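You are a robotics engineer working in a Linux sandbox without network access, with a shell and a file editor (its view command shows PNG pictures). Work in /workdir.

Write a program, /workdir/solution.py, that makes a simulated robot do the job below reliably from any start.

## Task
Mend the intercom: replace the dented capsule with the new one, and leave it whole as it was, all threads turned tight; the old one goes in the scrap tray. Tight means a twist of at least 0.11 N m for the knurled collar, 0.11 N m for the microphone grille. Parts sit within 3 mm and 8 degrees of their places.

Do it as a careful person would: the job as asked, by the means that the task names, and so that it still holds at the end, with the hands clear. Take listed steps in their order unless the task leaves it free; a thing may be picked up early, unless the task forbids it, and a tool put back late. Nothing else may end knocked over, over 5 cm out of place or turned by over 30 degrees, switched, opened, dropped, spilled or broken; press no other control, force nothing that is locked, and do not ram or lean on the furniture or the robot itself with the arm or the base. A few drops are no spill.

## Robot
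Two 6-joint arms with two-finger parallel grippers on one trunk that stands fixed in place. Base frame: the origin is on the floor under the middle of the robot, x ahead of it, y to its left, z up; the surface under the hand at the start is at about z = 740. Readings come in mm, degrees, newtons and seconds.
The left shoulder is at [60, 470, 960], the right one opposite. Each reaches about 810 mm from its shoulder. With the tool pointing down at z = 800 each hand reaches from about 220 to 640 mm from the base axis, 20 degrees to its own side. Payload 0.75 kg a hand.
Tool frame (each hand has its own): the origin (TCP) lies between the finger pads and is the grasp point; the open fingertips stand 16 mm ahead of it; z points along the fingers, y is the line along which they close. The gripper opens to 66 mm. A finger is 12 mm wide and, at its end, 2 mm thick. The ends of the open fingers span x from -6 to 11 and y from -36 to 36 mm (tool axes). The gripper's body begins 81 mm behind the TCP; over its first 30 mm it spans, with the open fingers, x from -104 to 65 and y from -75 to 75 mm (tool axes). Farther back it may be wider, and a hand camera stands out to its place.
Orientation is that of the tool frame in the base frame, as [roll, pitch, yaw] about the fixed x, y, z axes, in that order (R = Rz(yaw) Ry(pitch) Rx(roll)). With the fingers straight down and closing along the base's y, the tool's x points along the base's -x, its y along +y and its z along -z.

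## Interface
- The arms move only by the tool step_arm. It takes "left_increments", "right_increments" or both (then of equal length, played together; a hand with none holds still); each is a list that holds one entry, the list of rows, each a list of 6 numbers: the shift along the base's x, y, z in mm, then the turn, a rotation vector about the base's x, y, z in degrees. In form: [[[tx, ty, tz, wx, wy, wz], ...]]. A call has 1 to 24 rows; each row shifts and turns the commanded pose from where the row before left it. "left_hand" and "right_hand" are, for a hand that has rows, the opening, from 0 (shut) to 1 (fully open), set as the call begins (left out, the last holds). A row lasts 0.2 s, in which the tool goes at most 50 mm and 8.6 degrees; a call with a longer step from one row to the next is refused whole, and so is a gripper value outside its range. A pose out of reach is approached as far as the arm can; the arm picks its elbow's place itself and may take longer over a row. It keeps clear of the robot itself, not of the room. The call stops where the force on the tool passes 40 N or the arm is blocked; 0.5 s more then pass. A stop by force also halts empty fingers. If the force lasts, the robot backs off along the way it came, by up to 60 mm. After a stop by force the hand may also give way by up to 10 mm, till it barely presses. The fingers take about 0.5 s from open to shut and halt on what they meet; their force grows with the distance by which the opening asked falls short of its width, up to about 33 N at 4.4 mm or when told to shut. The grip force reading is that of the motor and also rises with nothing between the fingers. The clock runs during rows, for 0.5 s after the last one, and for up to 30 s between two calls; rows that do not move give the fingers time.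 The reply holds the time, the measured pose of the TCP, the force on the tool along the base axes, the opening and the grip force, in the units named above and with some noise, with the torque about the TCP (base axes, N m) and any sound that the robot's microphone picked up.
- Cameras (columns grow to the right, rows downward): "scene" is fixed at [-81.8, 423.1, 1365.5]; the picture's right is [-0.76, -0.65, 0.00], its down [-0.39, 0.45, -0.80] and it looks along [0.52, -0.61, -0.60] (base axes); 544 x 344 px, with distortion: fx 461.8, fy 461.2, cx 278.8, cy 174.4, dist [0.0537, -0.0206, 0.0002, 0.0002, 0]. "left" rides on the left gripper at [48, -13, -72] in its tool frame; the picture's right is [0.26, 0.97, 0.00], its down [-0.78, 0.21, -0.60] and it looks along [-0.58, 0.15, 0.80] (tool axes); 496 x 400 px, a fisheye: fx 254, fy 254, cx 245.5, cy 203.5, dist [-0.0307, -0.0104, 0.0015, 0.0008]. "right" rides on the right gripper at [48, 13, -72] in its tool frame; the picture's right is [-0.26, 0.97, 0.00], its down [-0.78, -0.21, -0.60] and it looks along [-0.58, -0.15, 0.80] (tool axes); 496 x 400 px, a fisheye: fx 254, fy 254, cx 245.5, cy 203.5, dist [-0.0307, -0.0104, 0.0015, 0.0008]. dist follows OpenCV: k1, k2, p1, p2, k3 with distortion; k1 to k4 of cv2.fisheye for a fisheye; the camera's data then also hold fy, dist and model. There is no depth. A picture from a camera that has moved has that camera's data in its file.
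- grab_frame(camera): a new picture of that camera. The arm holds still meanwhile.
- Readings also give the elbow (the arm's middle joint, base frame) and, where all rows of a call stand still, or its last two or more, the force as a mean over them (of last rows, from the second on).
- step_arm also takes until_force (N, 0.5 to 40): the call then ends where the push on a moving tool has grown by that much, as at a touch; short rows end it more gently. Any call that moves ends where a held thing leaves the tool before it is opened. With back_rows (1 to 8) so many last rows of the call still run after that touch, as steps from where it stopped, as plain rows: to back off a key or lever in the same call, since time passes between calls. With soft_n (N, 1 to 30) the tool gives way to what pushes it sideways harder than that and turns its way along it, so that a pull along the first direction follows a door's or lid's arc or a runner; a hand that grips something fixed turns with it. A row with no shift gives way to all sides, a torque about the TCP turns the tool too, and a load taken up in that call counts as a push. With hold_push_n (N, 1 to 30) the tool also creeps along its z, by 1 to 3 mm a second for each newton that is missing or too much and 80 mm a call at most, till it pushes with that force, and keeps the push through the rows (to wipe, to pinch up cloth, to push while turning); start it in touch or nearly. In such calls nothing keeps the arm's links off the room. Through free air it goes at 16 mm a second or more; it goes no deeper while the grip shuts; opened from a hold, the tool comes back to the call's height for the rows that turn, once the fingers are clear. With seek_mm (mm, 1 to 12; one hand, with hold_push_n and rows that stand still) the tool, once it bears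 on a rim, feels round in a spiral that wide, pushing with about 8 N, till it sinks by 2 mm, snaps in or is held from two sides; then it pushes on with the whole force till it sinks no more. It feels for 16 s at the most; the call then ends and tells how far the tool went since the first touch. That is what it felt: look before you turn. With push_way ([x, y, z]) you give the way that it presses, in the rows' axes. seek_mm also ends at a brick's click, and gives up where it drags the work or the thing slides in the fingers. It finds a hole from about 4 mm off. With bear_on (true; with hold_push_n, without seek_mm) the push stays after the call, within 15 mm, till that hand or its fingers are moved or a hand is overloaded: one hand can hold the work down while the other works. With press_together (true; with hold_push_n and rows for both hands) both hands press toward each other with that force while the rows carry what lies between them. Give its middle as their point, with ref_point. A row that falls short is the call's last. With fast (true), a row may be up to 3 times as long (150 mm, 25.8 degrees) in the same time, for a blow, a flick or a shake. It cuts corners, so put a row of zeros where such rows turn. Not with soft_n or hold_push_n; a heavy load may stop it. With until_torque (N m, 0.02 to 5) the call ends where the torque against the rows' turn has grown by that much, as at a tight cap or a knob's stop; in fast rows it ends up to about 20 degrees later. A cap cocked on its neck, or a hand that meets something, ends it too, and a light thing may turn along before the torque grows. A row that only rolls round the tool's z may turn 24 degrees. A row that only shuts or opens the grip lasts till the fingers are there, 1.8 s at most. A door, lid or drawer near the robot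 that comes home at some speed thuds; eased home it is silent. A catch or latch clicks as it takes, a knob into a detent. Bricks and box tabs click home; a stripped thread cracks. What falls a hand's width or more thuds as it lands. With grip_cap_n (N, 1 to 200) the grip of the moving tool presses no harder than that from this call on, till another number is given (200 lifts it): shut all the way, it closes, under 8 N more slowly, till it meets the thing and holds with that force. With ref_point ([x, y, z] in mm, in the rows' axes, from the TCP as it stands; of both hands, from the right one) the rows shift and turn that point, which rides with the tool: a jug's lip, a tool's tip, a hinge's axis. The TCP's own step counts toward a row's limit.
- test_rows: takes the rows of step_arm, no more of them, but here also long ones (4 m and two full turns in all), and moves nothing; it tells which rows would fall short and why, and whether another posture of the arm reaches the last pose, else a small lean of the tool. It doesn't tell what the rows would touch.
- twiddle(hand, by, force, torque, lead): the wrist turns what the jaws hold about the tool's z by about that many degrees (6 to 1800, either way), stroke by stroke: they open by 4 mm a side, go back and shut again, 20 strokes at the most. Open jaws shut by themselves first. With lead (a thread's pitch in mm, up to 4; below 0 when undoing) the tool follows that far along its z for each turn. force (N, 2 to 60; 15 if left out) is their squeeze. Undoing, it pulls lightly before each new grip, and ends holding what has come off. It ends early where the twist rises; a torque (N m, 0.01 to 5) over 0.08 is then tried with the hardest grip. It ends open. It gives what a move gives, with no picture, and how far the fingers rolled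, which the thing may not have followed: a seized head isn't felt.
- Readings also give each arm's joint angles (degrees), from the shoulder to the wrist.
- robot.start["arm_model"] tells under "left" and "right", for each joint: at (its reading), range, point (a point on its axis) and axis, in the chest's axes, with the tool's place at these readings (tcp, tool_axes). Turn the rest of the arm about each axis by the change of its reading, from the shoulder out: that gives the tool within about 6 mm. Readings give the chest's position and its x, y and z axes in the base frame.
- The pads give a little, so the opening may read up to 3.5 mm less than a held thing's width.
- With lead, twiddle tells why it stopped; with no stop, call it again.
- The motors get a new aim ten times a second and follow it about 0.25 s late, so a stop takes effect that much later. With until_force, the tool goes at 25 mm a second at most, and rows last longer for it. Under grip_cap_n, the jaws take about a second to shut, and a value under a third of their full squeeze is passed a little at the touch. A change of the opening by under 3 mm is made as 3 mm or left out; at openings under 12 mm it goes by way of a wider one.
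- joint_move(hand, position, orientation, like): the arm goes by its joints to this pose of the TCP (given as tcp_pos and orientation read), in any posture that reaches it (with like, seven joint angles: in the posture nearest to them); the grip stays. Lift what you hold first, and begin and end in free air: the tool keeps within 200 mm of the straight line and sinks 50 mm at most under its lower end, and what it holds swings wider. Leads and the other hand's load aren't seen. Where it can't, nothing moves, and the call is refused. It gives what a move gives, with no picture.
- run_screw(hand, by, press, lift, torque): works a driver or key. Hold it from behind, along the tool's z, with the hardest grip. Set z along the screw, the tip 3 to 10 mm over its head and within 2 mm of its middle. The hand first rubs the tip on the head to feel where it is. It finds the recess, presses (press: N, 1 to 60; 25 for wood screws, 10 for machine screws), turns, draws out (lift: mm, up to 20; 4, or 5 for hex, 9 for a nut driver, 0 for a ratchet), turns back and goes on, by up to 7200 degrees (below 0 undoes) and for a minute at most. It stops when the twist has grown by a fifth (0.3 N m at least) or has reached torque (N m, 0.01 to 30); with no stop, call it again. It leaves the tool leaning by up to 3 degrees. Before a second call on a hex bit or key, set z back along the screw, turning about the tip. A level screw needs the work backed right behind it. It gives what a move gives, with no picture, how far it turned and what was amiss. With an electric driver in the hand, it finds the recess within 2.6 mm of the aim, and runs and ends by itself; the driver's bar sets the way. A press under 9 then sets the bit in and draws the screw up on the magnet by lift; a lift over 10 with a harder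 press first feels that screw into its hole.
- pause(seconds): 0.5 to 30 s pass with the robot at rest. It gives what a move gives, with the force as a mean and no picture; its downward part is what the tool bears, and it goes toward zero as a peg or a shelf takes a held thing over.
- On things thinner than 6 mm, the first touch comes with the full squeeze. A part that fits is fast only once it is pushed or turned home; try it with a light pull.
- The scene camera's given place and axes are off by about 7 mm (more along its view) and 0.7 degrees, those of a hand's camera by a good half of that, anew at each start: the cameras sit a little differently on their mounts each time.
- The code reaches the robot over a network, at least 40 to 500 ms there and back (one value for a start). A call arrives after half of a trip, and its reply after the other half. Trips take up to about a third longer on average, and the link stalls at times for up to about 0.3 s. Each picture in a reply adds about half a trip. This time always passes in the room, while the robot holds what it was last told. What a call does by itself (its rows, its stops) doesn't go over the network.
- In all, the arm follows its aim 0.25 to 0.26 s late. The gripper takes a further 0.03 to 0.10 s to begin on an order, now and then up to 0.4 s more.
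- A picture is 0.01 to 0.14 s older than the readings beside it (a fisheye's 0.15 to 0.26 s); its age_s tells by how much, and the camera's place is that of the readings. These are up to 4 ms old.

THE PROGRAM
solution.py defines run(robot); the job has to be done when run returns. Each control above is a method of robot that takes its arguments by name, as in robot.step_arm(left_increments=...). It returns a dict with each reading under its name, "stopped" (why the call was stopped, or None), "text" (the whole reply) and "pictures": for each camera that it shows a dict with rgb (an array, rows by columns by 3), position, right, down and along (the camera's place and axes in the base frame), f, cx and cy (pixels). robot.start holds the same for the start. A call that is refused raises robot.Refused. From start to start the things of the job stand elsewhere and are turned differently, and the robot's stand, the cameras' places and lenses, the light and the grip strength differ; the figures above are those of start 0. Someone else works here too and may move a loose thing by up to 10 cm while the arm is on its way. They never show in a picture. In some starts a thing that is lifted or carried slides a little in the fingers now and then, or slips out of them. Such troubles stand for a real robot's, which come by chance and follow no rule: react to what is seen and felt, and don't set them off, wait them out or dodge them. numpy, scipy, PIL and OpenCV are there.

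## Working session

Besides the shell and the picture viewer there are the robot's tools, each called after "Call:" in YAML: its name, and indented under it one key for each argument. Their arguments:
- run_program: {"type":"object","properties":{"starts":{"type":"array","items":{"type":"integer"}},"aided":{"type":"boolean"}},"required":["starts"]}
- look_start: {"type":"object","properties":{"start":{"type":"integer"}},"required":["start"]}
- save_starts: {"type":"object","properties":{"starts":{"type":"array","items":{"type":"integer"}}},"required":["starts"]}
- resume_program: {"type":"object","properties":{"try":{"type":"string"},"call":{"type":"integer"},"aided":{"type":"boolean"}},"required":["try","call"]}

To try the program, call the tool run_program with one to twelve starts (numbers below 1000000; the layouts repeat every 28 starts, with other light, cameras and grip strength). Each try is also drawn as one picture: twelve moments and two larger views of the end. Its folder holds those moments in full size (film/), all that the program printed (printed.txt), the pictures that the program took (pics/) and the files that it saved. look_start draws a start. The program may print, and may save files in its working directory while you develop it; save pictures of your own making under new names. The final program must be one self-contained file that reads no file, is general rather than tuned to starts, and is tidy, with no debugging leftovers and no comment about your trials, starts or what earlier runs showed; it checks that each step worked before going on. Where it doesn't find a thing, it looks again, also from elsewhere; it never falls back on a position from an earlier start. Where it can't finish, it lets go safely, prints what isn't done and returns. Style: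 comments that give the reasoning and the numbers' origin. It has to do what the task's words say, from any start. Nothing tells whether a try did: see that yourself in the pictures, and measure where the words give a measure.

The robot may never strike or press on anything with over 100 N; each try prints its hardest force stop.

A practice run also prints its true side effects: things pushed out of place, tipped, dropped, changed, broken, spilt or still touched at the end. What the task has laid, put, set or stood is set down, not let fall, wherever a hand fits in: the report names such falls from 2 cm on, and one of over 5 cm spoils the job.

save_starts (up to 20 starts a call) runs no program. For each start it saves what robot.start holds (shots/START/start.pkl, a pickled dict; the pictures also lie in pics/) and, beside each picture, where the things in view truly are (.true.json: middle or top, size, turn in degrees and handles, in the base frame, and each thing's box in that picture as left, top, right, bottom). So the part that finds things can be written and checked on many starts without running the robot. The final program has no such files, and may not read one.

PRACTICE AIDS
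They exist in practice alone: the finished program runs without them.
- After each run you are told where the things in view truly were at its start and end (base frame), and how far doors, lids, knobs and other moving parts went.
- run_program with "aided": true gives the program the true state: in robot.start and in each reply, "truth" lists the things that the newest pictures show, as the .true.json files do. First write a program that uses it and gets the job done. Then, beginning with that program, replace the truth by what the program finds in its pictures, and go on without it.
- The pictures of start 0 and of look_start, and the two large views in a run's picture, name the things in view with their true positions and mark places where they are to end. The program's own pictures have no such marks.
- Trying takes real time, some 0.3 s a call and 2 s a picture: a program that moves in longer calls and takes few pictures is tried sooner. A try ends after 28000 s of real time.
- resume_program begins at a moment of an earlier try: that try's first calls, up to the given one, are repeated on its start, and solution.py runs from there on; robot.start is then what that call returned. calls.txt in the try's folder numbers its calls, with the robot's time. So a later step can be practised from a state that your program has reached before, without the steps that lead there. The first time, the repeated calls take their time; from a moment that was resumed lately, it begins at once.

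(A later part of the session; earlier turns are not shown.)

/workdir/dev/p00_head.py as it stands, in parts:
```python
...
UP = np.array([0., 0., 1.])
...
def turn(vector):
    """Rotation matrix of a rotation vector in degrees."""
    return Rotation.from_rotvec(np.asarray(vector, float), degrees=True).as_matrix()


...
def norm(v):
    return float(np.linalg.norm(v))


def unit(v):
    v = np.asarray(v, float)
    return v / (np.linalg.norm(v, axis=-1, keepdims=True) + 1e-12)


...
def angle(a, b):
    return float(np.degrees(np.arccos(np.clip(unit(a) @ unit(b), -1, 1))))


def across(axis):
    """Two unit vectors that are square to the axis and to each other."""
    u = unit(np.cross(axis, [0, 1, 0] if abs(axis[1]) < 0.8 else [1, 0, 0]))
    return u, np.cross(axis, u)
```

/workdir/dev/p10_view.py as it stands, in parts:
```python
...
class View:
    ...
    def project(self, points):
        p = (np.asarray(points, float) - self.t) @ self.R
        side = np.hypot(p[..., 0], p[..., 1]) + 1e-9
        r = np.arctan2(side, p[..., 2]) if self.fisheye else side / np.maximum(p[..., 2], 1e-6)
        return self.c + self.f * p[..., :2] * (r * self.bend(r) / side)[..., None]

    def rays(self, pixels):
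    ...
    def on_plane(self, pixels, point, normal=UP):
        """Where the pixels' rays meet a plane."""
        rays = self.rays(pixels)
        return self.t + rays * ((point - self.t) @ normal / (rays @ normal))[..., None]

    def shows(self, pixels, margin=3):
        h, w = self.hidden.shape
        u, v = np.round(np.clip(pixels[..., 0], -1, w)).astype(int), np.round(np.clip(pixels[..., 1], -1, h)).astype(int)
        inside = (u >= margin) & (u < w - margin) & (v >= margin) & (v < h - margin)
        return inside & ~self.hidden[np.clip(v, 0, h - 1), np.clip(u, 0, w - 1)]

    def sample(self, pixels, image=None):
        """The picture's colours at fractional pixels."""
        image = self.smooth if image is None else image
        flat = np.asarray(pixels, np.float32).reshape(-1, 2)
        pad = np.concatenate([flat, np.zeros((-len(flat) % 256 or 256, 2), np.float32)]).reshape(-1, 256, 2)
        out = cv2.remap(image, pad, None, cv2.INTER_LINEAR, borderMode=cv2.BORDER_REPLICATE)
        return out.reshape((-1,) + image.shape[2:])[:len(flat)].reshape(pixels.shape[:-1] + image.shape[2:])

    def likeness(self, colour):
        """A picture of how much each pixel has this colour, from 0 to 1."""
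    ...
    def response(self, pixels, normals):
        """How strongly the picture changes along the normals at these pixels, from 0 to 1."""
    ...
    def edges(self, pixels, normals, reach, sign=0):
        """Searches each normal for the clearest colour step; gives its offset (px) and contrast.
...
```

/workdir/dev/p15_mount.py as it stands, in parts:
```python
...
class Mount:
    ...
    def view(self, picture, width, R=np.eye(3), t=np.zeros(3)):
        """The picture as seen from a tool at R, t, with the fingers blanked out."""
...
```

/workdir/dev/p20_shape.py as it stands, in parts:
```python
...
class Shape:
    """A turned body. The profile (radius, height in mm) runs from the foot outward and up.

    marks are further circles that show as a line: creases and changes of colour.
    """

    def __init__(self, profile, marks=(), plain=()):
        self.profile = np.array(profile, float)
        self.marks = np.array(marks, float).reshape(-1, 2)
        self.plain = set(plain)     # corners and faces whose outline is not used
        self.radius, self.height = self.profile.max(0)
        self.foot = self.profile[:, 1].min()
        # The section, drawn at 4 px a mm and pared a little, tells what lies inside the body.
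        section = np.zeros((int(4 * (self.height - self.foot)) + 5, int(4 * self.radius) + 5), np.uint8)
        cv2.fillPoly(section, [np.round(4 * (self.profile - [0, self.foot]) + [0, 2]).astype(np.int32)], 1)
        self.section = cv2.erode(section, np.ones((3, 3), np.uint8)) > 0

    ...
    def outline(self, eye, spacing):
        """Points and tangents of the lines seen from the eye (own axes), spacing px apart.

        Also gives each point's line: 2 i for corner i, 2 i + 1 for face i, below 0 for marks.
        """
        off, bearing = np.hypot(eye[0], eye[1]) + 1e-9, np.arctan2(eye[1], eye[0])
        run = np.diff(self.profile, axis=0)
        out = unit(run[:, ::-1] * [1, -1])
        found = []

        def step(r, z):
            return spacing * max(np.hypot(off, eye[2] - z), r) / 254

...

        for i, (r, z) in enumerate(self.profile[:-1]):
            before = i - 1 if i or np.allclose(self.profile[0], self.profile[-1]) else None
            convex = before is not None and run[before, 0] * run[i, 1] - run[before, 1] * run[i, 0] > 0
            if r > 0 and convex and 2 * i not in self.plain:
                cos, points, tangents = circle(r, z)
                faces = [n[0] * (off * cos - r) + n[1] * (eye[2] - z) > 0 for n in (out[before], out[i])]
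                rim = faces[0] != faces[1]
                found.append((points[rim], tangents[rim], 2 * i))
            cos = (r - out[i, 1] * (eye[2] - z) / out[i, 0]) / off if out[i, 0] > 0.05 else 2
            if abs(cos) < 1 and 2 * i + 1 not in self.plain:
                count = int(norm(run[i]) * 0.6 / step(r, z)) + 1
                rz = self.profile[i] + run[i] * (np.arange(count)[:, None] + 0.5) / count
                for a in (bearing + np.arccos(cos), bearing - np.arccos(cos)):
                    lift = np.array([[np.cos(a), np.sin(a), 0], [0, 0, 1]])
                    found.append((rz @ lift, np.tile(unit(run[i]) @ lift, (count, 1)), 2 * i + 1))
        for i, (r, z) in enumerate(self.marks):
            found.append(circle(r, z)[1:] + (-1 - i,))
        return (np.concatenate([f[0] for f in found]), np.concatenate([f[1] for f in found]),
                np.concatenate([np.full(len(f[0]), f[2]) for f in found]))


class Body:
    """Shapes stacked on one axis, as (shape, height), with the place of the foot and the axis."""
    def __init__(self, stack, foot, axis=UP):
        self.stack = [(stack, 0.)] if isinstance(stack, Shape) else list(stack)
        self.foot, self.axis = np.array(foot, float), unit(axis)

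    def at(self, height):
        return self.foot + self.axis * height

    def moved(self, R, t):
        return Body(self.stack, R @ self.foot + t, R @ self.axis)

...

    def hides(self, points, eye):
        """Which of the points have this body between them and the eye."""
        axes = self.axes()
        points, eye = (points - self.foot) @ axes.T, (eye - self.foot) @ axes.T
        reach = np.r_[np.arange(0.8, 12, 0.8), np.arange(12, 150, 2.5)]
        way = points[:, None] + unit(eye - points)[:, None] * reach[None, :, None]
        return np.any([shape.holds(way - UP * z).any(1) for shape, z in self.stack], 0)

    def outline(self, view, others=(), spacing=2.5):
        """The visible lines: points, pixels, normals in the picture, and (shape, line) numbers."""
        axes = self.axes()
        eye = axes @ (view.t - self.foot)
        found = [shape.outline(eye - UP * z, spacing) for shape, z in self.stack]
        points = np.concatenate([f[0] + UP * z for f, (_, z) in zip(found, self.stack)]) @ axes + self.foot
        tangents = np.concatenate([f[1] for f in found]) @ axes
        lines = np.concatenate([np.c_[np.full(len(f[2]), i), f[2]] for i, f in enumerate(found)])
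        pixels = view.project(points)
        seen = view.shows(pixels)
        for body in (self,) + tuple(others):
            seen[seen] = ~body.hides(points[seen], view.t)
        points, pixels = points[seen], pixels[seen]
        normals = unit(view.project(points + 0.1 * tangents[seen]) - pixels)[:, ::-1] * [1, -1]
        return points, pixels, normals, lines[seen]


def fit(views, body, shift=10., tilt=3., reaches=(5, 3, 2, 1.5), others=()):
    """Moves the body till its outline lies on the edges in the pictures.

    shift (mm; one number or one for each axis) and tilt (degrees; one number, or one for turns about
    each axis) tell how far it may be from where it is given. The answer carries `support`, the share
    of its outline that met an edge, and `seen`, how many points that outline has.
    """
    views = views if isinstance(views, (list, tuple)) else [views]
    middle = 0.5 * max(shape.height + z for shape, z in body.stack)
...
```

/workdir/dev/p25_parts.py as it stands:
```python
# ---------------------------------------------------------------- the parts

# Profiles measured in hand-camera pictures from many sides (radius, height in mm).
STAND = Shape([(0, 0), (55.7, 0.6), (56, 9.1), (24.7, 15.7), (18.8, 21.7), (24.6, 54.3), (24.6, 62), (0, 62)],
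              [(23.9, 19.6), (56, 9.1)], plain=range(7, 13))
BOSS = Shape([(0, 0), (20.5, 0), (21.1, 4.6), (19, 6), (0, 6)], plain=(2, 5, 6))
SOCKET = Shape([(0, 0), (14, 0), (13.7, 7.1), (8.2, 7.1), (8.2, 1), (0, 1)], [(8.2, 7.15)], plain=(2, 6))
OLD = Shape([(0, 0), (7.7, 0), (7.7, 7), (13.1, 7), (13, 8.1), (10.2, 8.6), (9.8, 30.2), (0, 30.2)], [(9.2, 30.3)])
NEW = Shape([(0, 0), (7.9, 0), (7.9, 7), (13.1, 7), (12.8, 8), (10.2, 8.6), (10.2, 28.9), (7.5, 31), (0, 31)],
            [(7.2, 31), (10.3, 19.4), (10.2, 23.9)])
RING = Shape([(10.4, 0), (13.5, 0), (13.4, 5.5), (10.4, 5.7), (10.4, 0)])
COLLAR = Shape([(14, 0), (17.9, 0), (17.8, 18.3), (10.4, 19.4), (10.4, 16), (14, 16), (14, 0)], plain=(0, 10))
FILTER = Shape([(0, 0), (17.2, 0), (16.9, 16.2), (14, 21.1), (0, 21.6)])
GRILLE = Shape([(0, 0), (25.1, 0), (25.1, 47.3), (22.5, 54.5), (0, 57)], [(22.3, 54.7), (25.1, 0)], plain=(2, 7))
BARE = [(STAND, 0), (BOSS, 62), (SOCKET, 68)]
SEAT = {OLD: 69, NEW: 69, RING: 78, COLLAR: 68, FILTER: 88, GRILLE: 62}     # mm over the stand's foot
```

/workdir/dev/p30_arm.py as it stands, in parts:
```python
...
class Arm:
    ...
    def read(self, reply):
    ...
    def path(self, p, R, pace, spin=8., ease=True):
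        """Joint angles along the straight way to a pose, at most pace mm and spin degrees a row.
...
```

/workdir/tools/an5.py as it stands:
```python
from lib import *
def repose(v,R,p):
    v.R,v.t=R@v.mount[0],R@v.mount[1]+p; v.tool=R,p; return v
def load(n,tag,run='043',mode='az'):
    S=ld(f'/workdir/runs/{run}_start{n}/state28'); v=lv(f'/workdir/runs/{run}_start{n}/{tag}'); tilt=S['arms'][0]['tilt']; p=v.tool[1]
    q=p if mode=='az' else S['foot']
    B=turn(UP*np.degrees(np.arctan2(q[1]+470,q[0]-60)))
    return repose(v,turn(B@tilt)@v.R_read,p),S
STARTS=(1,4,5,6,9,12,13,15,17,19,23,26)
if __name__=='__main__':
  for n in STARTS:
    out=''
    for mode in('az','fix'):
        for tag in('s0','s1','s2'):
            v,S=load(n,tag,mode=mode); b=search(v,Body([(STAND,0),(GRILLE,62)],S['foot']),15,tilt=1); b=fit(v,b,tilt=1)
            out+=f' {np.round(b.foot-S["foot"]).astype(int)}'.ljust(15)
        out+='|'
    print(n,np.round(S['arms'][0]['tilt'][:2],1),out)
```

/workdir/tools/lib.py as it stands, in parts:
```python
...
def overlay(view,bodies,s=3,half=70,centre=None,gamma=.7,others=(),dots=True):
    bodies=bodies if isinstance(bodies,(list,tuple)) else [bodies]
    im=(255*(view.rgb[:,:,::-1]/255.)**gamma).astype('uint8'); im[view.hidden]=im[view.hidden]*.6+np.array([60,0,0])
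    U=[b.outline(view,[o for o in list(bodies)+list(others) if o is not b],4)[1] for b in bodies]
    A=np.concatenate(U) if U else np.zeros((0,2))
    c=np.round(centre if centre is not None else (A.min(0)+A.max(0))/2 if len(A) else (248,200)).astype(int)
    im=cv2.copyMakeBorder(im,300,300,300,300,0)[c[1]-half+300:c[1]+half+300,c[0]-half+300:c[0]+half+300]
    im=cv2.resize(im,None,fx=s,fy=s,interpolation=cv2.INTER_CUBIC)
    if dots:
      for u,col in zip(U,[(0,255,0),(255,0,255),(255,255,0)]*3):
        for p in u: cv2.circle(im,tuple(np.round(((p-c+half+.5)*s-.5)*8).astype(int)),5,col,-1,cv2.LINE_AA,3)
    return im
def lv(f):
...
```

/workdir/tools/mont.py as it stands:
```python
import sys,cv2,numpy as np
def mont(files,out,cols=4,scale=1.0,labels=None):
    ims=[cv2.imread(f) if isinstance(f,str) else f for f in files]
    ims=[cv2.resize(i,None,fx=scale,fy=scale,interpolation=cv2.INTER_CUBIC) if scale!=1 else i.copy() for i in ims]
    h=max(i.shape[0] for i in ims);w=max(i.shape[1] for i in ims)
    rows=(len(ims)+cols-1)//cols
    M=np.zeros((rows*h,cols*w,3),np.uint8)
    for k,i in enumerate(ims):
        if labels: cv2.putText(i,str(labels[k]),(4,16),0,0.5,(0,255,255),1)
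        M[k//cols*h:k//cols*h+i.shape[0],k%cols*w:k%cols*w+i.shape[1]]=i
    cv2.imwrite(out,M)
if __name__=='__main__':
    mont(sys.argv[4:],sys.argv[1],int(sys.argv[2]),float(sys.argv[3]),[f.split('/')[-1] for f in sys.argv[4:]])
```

View /workdir/pics/m1.png

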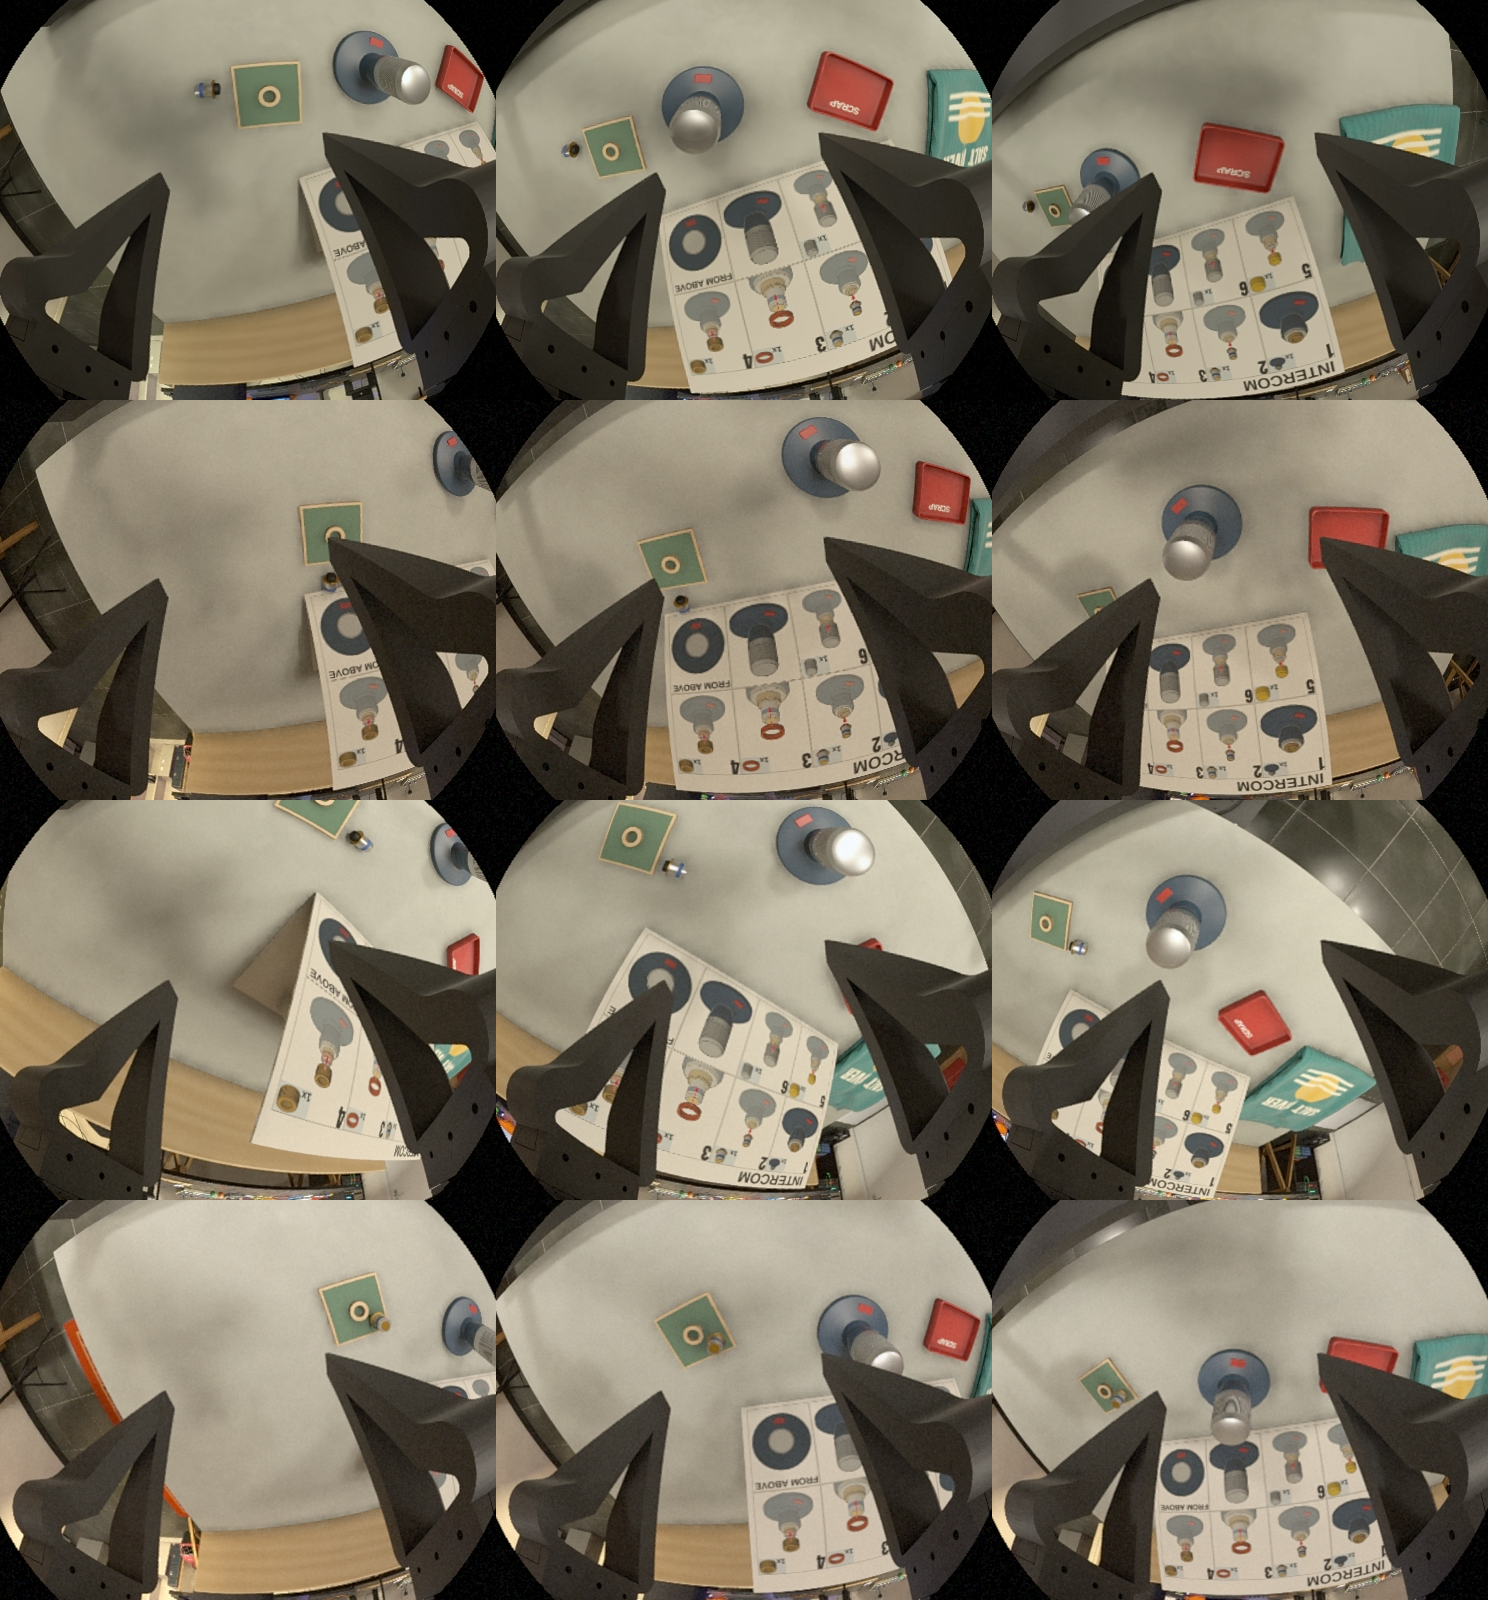

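```bash
cd /workdir/tools && ls ../runs/03[6-9]* ../runs/04[0-2]* | grep -E "view|runs" | tr '\n' ' '; cat > /tmp/v.py <<'E'
import sys; sys.path.insert(0,'/workdir/tools')
from an5 import *
ims=[]
for t in 'bc':
  for n in STARTS:
    v,S=load(n,t); c=np.array(S['T']['new capsule']['centre'],float); ims.append(overlay(v,[],3,35,centre=v.project(c),gamma=.6))
mont(ims,'/workdir/pics/m1.png',6)
E
python3 /tmp/v.py
```

```text
../runs/036_start0: h79.view h88.view l0.view l1.view l2.view l4.view l5.view n0.view n1.view n2.view n3.view p.view ../runs/037_start0: b103.view b112.view c0.view c1.view c2.view c3.view h103.view h112.view k0.view k1.view k2.view k3.view k5.view r0.view r1.view r2.view r3.view r4.view r5.view ../runs/038_start0: t0.view u.view ../runs/039_start0: t0.view t1.view t2.view u.view ../runs/040_start0: ../runs/041_start0: f0.view f1.view f2.view f3.view f5.view f6.view f7.view g0.view g1.view g2.view g3.view g5.view h103.view h112.view i113.view i122.view ../runs/042_start0: f1.view f2.view f3.view f5.view f6.view f7.view h103.view h112.view 
```

View /workdir/pics/m1.png

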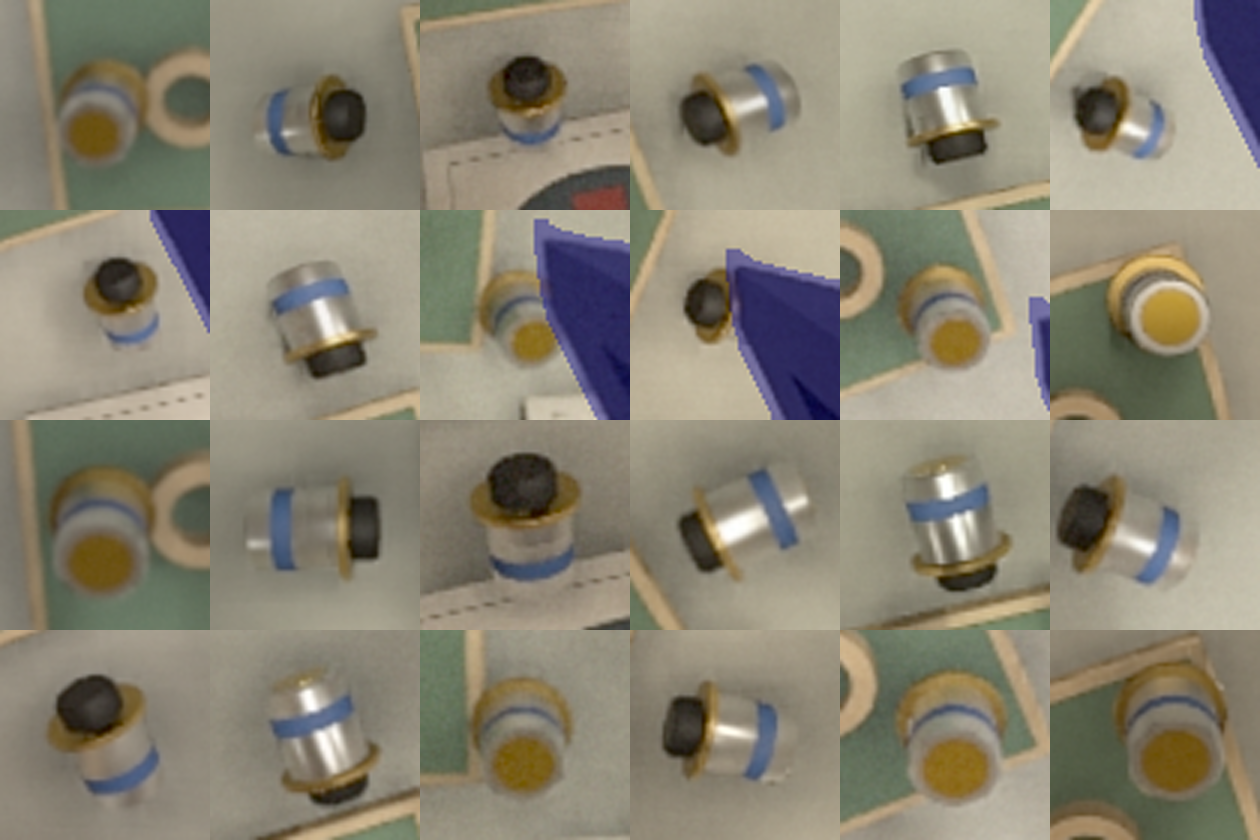

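```bash
cd /workdir/tools && cat > /tmp/v.py <<'E'
import sys; sys.path.insert(0,'/workdir/tools')
from lib import *
L=['036/l0','036/l2','036/l5','036/n0','036/n3','036/h88','036/p','037/r0','037/r5','037/c3','037/k0','037/k3','037/k5','041/f0','042/f3','042/h112','042/f7','041/g0','041/g1','041/g3','041/i122','041/g5','037/b112','037/h112']
ims=[]
for l in L:
    r,t=l.split('/'); v=lv(f'/workdir/runs/{r}_start0/{t}'); v.hidden[:]=False
    ims.append(overlay(v,[],1,110,centre=v.project(v.tool[1]+v.tool[0][:,2]*35),gamma=.6))
mont(ims,'/workdir/pics/m1.png',6,labels=L)
E
python3 /tmp/v.py
```

```text
(no output)
```

View /workdir/pics/m1.png

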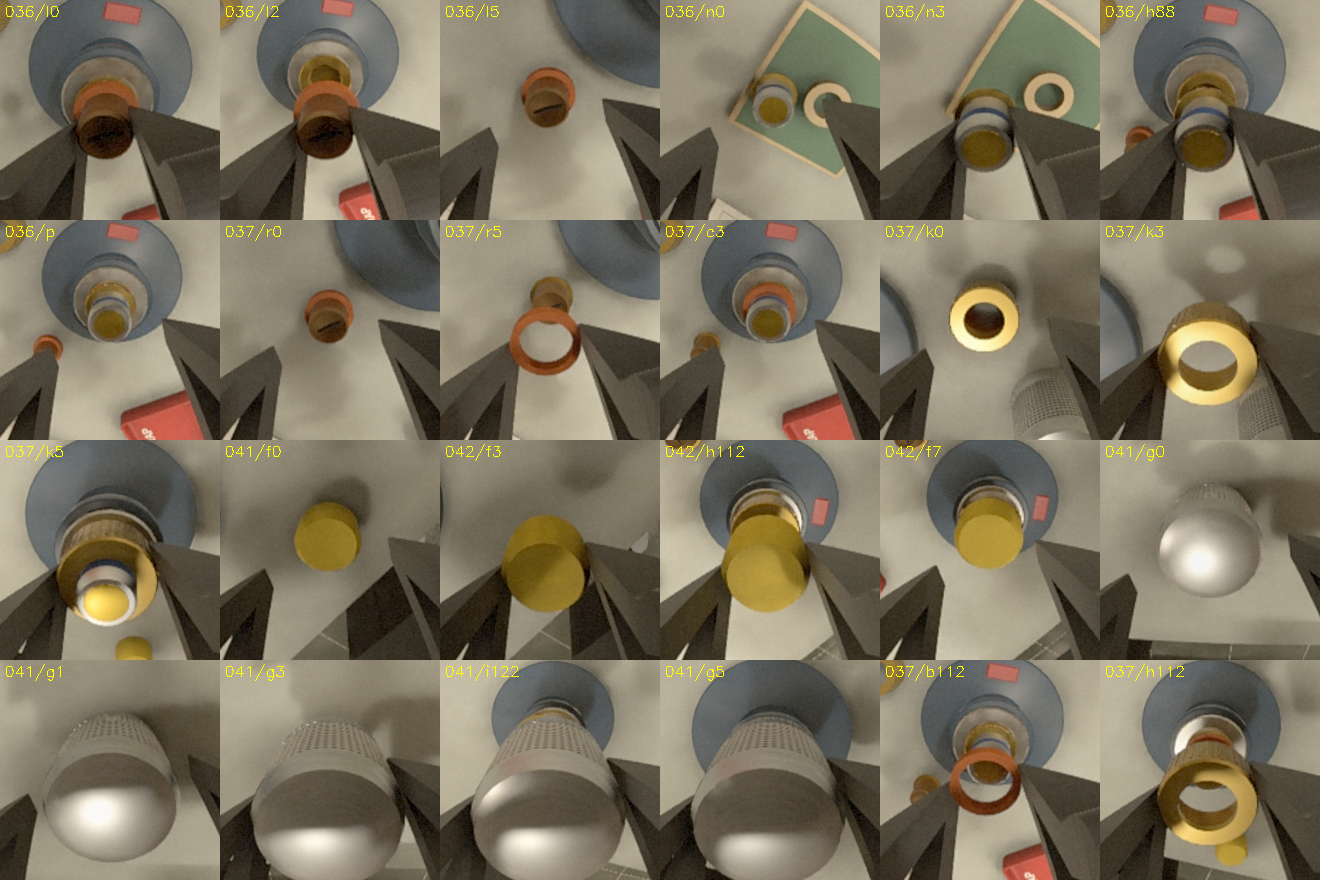

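```bash
cd /workdir && python3 - <<'E'
import re
p='dev/p20_shape.py'; s=open(p).read()
s=s.replace('''    marks are further circles that show as a line: creases and changes of colour.
    """

    def __init__(self, profile, marks=(), plain=()):
        self.profile = np.array(profile, float)
''','''    marks are further circles that show as a line: creases and changes of colour. paint gives,
    for each colour, some circles on the surface that have it; the first colour is the most telling.
    """

    def __init__(self, profile, marks=(), plain=(), **paint):
        self.profile, self.paint = np.array(profile, float), paint
''')
s=s.replace('''        self.foot, self.axis = np.array(foot, float), unit(axis)

    def at(self, height):''','''        self.foot, self.axis = np.array(foot, float), unit(axis)
        self.profile = np.concatenate([shape.profile + [0, z] for shape, z in self.stack])
        self.radius, self.height = self.profile.max(0)
        self.middle = self.at(self.height / 2)

    def at(self, height):''')
s=s.replace('''    def hides(self, points, eye):''','''    def lowest(self):
        """The height of its lowest point."""
        return self.foot[2] + (self.profile @ [-norm(self.axis[:2]), self.axis[2]]).min()

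    def hides(self, points, eye):''')
s=s.replace('''    def outline(self, view, others=(), spacing=2.5):
        """The visible lines: points, pixels, normals in the picture, and (shape, line) numbers."""''','''    def visible(self, view, points, others):
        seen = view.shows(view.project(points))
        for body in (self,) + tuple(others):
            seen[seen] = ~body.hides(points[seen], view.t)
        return seen

    def coat(self, view, others=()):
        """Its visible patches of paint, as (colour, points)."""
        a = np.linspace(0, 2 * np.pi, 16, endpoint=False)
        circle, patches = np.c_[np.cos(a), np.sin(a)] @ self.axes()[:2], []
        for shape, base in self.stack:
            for colour, circles in shape.paint.items():
                points = np.concatenate([self.at(base + z) + r * circle for r, z in circles])
                patches.append((colour, points[self.visible(view, points, others)]))
        return [(colour, points) for colour, points in patches if len(points) > 2]

    def outline(self, view, others=(), spacing=2.5):
        """The visible lines: points, their pixels, and their normals in the picture."""''')
s=s.replace('''        lines = np.concatenate([np.c_[np.full(len(f[2]), i), f[2]] for i, f in enumerate(found)])
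        pixels = view.project(points)
        seen = view.shows(pixels)
        for body in (self,) + tuple(others):
            seen[seen] = ~body.hides(points[seen], view.t)
        points, pixels = points[seen], pixels[seen]
        normals = unit(view.project(points + 0.1 * tangents[seen]) - pixels)[:, ::-1] * [1, -1]
        return points, pixels, normals, lines[seen]
''','''        seen = self.visible(view, points, others)
        points, pixels = points[seen], view.project(points[seen])
        return points, pixels, unit(view.project(points + 0.1 * tangents[seen]) - pixels)[:, ::-1] * [1, -1]
''')
s=s.replace('''        """Points and tangents of the lines seen from the eye (own axes), spacing px apart.

        Also gives each point's line: 2 i for corner i, 2 i + 1 for face i, below 0 for marks.
        """''','''        """Points and tangents of the lines seen from the eye (own axes), spacing px apart."""''')
s=s.replace("# corners and faces whose outline is not used","# corners (2 i) and faces (2 i + 1) whose outline does not show")
s=s.replace("found.append((points[rim], tangents[rim], 2 * i))","found.append((points[rim], tangents[rim]))")
s=s.replace("(count, 1)), 2 * i + 1))","(count, 1))))")
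s=s.replace('''        for i, (r, z) in enumerate(self.marks):
            found.append(circle(r, z)[1:] + (-1 - i,))
        return (np.concatenate([f[0] for f in found]), np.concatenate([f[1] for f in found]),
                np.concatenate([np.full(len(f[0]), f[2]) for f in found]))
''','''        found += [circle(r, z)[1:] for r, z in self.marks] + [(np.zeros((0, 3)),) * 2]
        return np.concatenate([f[0] for f in found]), np.concatenate([f[1] for f in found])
''')
i=s.index('def fit(')
s=s[:i]+'''def painted(view, coat, move=lambda points: points):
    """How well the picture has the colours of a coat, from 0 to 1."""
    shares = [view.sample(view.project(move(points)), view.likeness(colour)).mean(-1) for colour, points in coat]
    return np.mean(shares, 0) if shares else 0.


def fit(view, body, shift=10., tilt=3., others=(), reaches=(5, 3, 2, 1.5)):
    """Moves the body till its outline lies on the edges in the picture.

    shift (mm) and tilt (degrees, about each axis) tell how far it may be from where it is given;
    each is one number or three. The answer carries `support`, the share of its outline that met an
    edge, and `match`, the geometric mean of that and of how well the colours agree.
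    """
    prior = 1 / np.r_[shift * np.ones(3), tilt * np.ones(3)] ** 2
    total, now, support = np.zeros(6), Body(body.stack, body.foot, body.axis), 0.
    for reach in reaches:
        points, pixels, normals = now.outline(view, others)
        if len(points) < 15:
            support = 0.
            break
        gap, contrast = view.edges(pixels, normals, reach)
        moves = list(np.eye(3)) + [np.cross(a, points - now.middle) * np.pi / 180 for a in np.eye(3)]
        A = np.stack([((view.project(points + 0.05 * m) - pixels) * normals).sum(1) / 0.05 for m in moves], 1)
        weight, change = np.clip((contrast - 0.025) / 0.15, 0, 1), np.zeros(6)
        for scale in np.geomspace(0.6 * reach, 0.25 * reach, 6):
            # Neighbouring points share their errors, so each counts as good to about 1 px only.
            w = weight / (1 + ((gap - A @ change) / scale) ** 2) ** 2
            change = np.linalg.solve(A.T @ (A * w[:, None]) + np.diag(prior), A.T @ (w * gap) - prior * total)
        total += change
        axis = turn(change[3:]) @ now.axis
        now = Body(body.stack, now.middle + change[:3] - axis * body.height / 2, axis)
        support = float(np.mean((np.abs(gap - A @ change) < 0.7) & (weight > 0.1)))
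    now.support, now.match = support, float(np.sqrt(support * painted(view, now.coat(view, others))))
    return now


def slide(view, body, spans, others=(), keep=3):
    """Tries the body at all sums of some shifts, each given as (step, steps to either side).

    Gives the best few that lie apart, as (score, body).
    """
    points, _, normals = body.outline(view, others, 4)
    if len(points) < 8:
        return [(0., body)]
    counts = np.stack(np.meshgrid(*[np.arange(-n, n + 1) for _, n in spans]), -1).reshape(-1, 1, len(spans))
    shifts = counts @ np.array([step for step, _ in spans], float)
    pixels = view.project(points + shifts)
    score = view.response(pixels, normals).mean(1) + 0.5 * painted(view, body.coat(view, others), shifts.__add__)
    best = []
    for _ in range(keep):
        i = score.argmax()
        best.append((score[i], Body(body.stack, body.foot + shifts[i, 0], body.axis)))
        score[np.linalg.norm(pixels[:, ::8] - pixels[i, ::8], axis=2).mean(1) < 3] = -1
    return best


def search(view, body, radius, depth=0., shift=10., tilt=3., others=()):
    """Like fit, for a body that may be radius mm away across the line of sight, and depth mm along it."""
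    sight = body.middle - view.t
    pace = 1.3 * norm(sight) / view.f[0]
    spans = [(pace * a, int(np.ceil(radius / pace))) for a in across(unit(sight))]
    spans.append((0.03 * sight, int(np.ceil(depth / (0.03 * norm(sight))))))
    tries = [fit(view, b, shift, tilt, others, (3, 2, 1.5)) for _, b in slide(view, body, spans, others)]
    return max(tries, key=lambda b: b.support + b.match)


def resting(stack, table, any_way):
    """The ways in which a body can rest on the table: upright and, with any_way, on its side or head."""
    axes = [UP]
    if any_way:
        tilts = [turn([0, t, 0]) @ UP for t in range(80, 110)]
        side = min(tilts, key=lambda a: Body(stack, 0 * UP, a).middle[2] - Body(stack, 0 * UP, a).lowest())
        axes += [-UP] + [turn(UP * yaw) @ side for yaw in range(0, 360, 20)]
    return [Body(stack, UP * (table - Body(stack, 0 * UP, axis).lowest()), axis) for axis in axes]


def find(view, stack, table, any_way=True, allowed=lambda p: True, others=()):
    """Looks for a body anywhere on the table, starting from the patches of its colours."""
    poses, tries, seeds = resting(stack, table, any_way), [], []
    size = view.f[0] * poses[0].radius / (view.t[2] - table)        # px, roughly
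    for colour in list(poses[0].stack[0][0].paint)[:2]:
        patch = cv2.GaussianBlur(view.likeness(colour), (0, 0), 0.3 * size)
        rows, columns = np.nonzero((patch == ndimage.maximum_filter(patch, int(2 * size))) & (patch > 0.08))
        pixels = np.c_[columns, rows][np.argsort(-patch[rows, columns])]
        pixels = pixels[view.rays(pixels)[:, 2] < -0.5]
        seeds += [pixel for pixel in pixels if allowed(view.on_plane(pixel, poses[0].middle))][:4]
    for pixel in seeds:
        for pose in poses:
            body = pose.moved(np.eye(3), view.on_plane(pixel, pose.middle) - pose.middle)
            pace = 2 * norm(body.middle - view.t) / view.f[0]
            steps = int(0.6 * max(body.radius, body.height) / pace) + 1
            tries += slide(view, body, [(pace * a, steps) for a in np.eye(3)[:2]], others, 1)
    tries = [search(view, body, 3, 8, 10, (2, 2, 10), others) for _, body in sorted(tries, key=lambda t: -t[0])[:6]]
    return sorted(tries, key=lambda b: -b.match)


'''
open(p,'w').write(s)
open('dev/p25_parts.py','w').write('''# ---------------------------------------------------------------- the parts

# Profiles measured in hand-camera pictures from many sides (radius, height in mm).
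STAND = Shape([(0, 0), (55.7, 0.6), (56, 9.1), (24.7, 15.7), (18.8, 21.7), (24.6, 54.3), (24.6, 62), (0, 62)],
              [(23.9, 19.6), (56, 9.1)], plain=range(7, 13), blue=[(52, 10), (42, 12.2), (32, 14.3)])
BOSS = Shape([(0, 0), (20.5, 0), (21.1, 4.6), (19, 6), (0, 6)], plain=(2, 5, 6))
SOCKET = Shape([(0, 0), (14, 0), (13.7, 7.1), (8.2, 7.1), (8.2, 1), (0, 1)], [(8.2, 7.15)], plain=(2, 6))
OLD = Shape([(0, 0), (7.7, 0), (7.7, 7), (13.1, 7), (13, 8.1), (10.2, 8.6), (9.8, 30.2), (0, 30.2)], [(9.2, 30.3)],
            brown=[(10.1, 17), (10, 25), (6, 30.2)], black=[(7.7, 3), (4, 0)])
NEW = Shape([(0, 0), (7.9, 0), (7.9, 7), (13.1, 7), (12.8, 8), (10.2, 8.6), (10.2, 28.9), (7.5, 31), (0, 31)],
            [(7.2, 31), (10.3, 19.4), (10.2, 23.9)],
            yellow=[(4, 31)], black=[(7.9, 3), (4, 0)], blue=[(10.2, 21.6)], brass=[(11.7, 8.3), (11, 7)])
RING = Shape([(10.4, 0), (13.5, 0), (13.4, 5.5), (10.4, 5.7), (10.4, 0)], orange=[(13.5, 2.7), (12, 5.6), (12, 0)])
COLLAR = Shape([(14, 0), (17.9, 0), (17.8, 18.3), (10.4, 19.4), (10.4, 16), (14, 16), (14, 0)], plain=(0, 10),
               brass=[(17.9, 6), (17.9, 13), (15.5, 18.7), (12.5, 19.1), (16, 0)])
FILTER = Shape([(0, 0), (17.2, 0), (16.9, 16.2), (14, 21.1), (0, 21.6)], yellow=[(17.1, 8), (11, 21.3), (5, 21.5), (10, 0)])
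GRILLE = Shape([(0, 0), (25.1, 0), (25.1, 47.3), (22.5, 54.5), (0, 57)], [(22.3, 54.7), (25.1, 0)], plain=(2, 7),
               steel=[(25.1, 10), (25.1, 25), (25.1, 40), (18, 55), (9, 56)])
BARE = [(STAND, 0), (BOSS, 62), (SOCKET, 68)]
SEAT = {OLD: 69, NEW: 69, RING: 78, COLLAR: 68, FILTER: 88, GRILLE: 62}     # mm over the stand's foot


''')
E
cat > /tmp/v.py <<'E'
import sys,time; sys.path.insert(0,'/workdir/tools')
from an5 import *
for n in STARTS:
  out=f'{n:2d}'
  for t in ('b','c','s0'):
    v,S=load(n,t); T=S['T']['new capsule']; c=np.array(T['centre'],float); t0=time.time(); m=S['foot']
    r=find(v,NEW,m[2],allowed=lambda p:norm((p-m)[:2])>60 and norm((p-v.t)[:2])<200)
    good=[b for b in r if norm((b.middle-c)[:2])<22]; bad=[b for b in r if norm((b.middle-c)[:2])>=22]
    f=lambda b:f'{b.match:.2f}/{angle(b.axis,UP):3.0f}/{np.degrees(np.arctan2(b.axis[1],b.axis[0])):4.0f}'
    out+=f" | {' '.join(f(b) for b in good[:2]):28s} x{bad[0].match if bad else 0:.2f}"
  print(out,T.get('tilt'),f'{time.time()-t0:.1f}s')
E
python3 /tmp/v.py
```

```text
 1 | 0.63/  1/-115 0.63/  1/-115  x0.19 | 0.70/  3/-103 0.70/  3/-103  x0.23 | 0.48/  1/  14 0.47/  0/  31  x0.38 3 0.4s
 4 | 0.78/ 98/-101 0.77/ 98/-101  x0.24 | 0.73/100/ -98 0.48/ 98/ -84  x0.27 | 0.68/ 98/-102 0.59/ 98/-113  x0.00 98 0.3s
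 5 | 0.78/ 98/  -7 0.78/ 98/ -10  x0.26 | 0.83/ 98/  -7 0.82/ 98/  -7  x0.00 |                              x0.00 98 0.0s
 6 | 0.79/ 98/  99 0.73/ 98/  97  x0.25 | 0.59/ 98/  99 0.38/ 98/  82  x0.00 | 0.74/ 98/  99 0.58/ 98/ 116  x0.12 98 0.3s
 9 | 0.76/ 99/-179 0.56/ 98/-171  x0.27 | 0.64/ 98/-179 0.44/ 97/-169  x0.31 | 0.58/ 98/ 180                x0.31 98 0.3s
12 | 0.79/ 97/  51 0.79/ 97/  51  x0.00 | 0.79/ 98/  49 0.79/ 98/  48  x0.24 | 0.72/ 98/  45 0.71/ 98/  50  x0.00 98 0.3s
13 | 0.80/ 98/  10 0.80/ 98/  10  x0.35 | 0.77/ 98/   9 0.76/ 98/   9  x0.00 |                              x0.17 98 0.2s
15 | 0.73/ 99/-174 0.70/ 98/-172  x0.37 | 0.59/ 98/-174 0.50/ 98/-167  x0.31 | 0.53/ 98/-174 0.51/ 98/-177  x0.00 98 0.3s
17 | 0.70/  0/  40 0.68/  1/  21  x0.27 | 0.67/  1/  -9 0.67/  1/  -9  x0.37 |                              x0.00 0 0.0s
19 | 0.91/ 98/  59 0.91/ 98/  59  x0.30 | 0.74/ 99/  59 0.67/ 98/  56  x0.32 | 0.77/ 98/  61 0.72/ 98/  64  x0.00 98 0.2s
23 | 0.70/  1/  74 0.69/  1/  83  x0.20 | 0.72/  1/-107 0.72/  1/-107  x0.22 | 0.56/  0/  58 0.25/ 98/ -82  x0.20 0 0.2s
26 | 0.64/  0/-116 0.64/  0/-120  x0.33 | 0.78/  0/-139 0.77/  0/-109  x0.23 |                              x0.00 0 0.0s
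```

```bash
cd /workdir && sed -i 's/b.outline(view,\[o for o in list(bodies)+list(others) if o is not b\],4)\[1\]/b.outline(view,[o for o in list(bodies)+list(others) if o is not b],4)[1]/' tools/lib.py && cat > /tmp/v.py <<'E'
import sys,time; sys.path.insert(0,'/workdir/tools')
from lib import *
P={'old+r':[(OLD,0),(RING,9)],'old':OLD,'new':NEW,'ring':RING,'collar':COLLAR,'filter':FILTER,'grille':GRILLE}
for l in ['036/l5','036/n0','037/r0','037/k0','041/f0','041/g0','041/g1','037/c3','036/p','042/f7']:
    r,t=l.split('/'); v=lv(f'/workdir/runs/{r}_start0/{t}'); out=l
    for k,s in P.items():
        t0=time.time(); r=find(v,s,739,allowed=lambda p:norm((p-v.t)[:2])<220 and norm(p[:2]-[346,-49])>60)
        if r: b=r[0]; out+=f' | {k} {b.match:.2f}'+(f' {np.round(b.foot).astype(int)} {angle(b.axis,UP):.0f}' if b.match>.4 else '')
    print(out)
E
python3 /tmp/v.py
```

```text
036/l5 | old+r 0.76 [430 -57 738] 2 | old 0.70 [430 -57 741] 2 | new 0.40 [430 -59 735] 98 | ring 0.72 [430 -57 753] 179 | collar 0.17 | grille 0.65 [ 604 -201  754] 90
036/n0 | old+r 0.47 [ 447 -278  752] 179 | old 0.46 [ 442 -282  764] 179 | new 0.71 [ 438 -284  745] 2 | collar 0.45 [ 446 -295  752] 91 | filter 0.45 [ 447 -281  725] 1 | grille 0.70 [ 280 -186  771] 90
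037/r0 | old+r 0.79 [430 -59 738] 2 | old 0.69 [430 -59 737] 2 | new 0.37 | ring 0.72 [430 -59 747] 0 | collar 0.20 | grille 0.56 [469  60 759] 89
037/k0 | old+r 0.47 [429 -59 737] 2 | old 0.77 [428 -61 739] 1 | new 0.45 [ 260 -115  749] 0 | ring 0.29 | collar 0.82 [ 241 -110  762] 180 | filter 0.97 [ 244 -111  748] 91 | grille 0.84 [ 300 -192  739] 0
041/f0 | old+r 0.37 | old 0.49 [ 238 -132  764] 98 | new 0.63 [382  14 748] 0 | collar 0.81 [ 235 -109  748] 180 | filter 0.96 [ 237 -111  739] 0 | grille 0.53 [308 -47 762] 90
041/g0 | old+r 0.42 [ 175 -149  749] 103 | old 0.54 [ 166 -202  752] 98 | new 0.38 | ring 0.27 | grille 0.74 [ 301 -192  740] 0
041/g1 | old+r 0.61 [ 200 -170  755] 103 | old 0.65 [ 159 -169  750] 98 | new 0.32 | ring 0.54 [ 133 -260  738] 180 | grille 0.81 [ 301 -193  739] 0
037/c3 | old+r 0.61 [198 -26 762] 103 | old 0.77 [432 -60 730] 0 | new 0.69 [412 -61 759] 98 | ring 0.30 | collar 0.86 [ 365 -149  739] 0 | filter 0.47 [ 363 -142  750] 92 | grille 0.58 [452  67 757] 90
036/p | old+r 0.85 [432 -56 735] 0 | old 0.77 [194 -25 755] 98 | new 0.66 [187 -21 742] 98 | ring 0.83 [431 -56 745] 0 | collar 0.85 [ 365 -149  738] 0 | filter 0.44 [ 363 -141  750] 92 | grille 0.55 [360 -30 778] 91
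042/f7 | old+r 0.59 [429 -58 732] 0 | old 0.87 [429 -58 732] 0 | new 0.42 [430 -58 730] 0 | ring 0.27 | collar 0.37 | grille 0.92 [ 302 -190  790] 179
```

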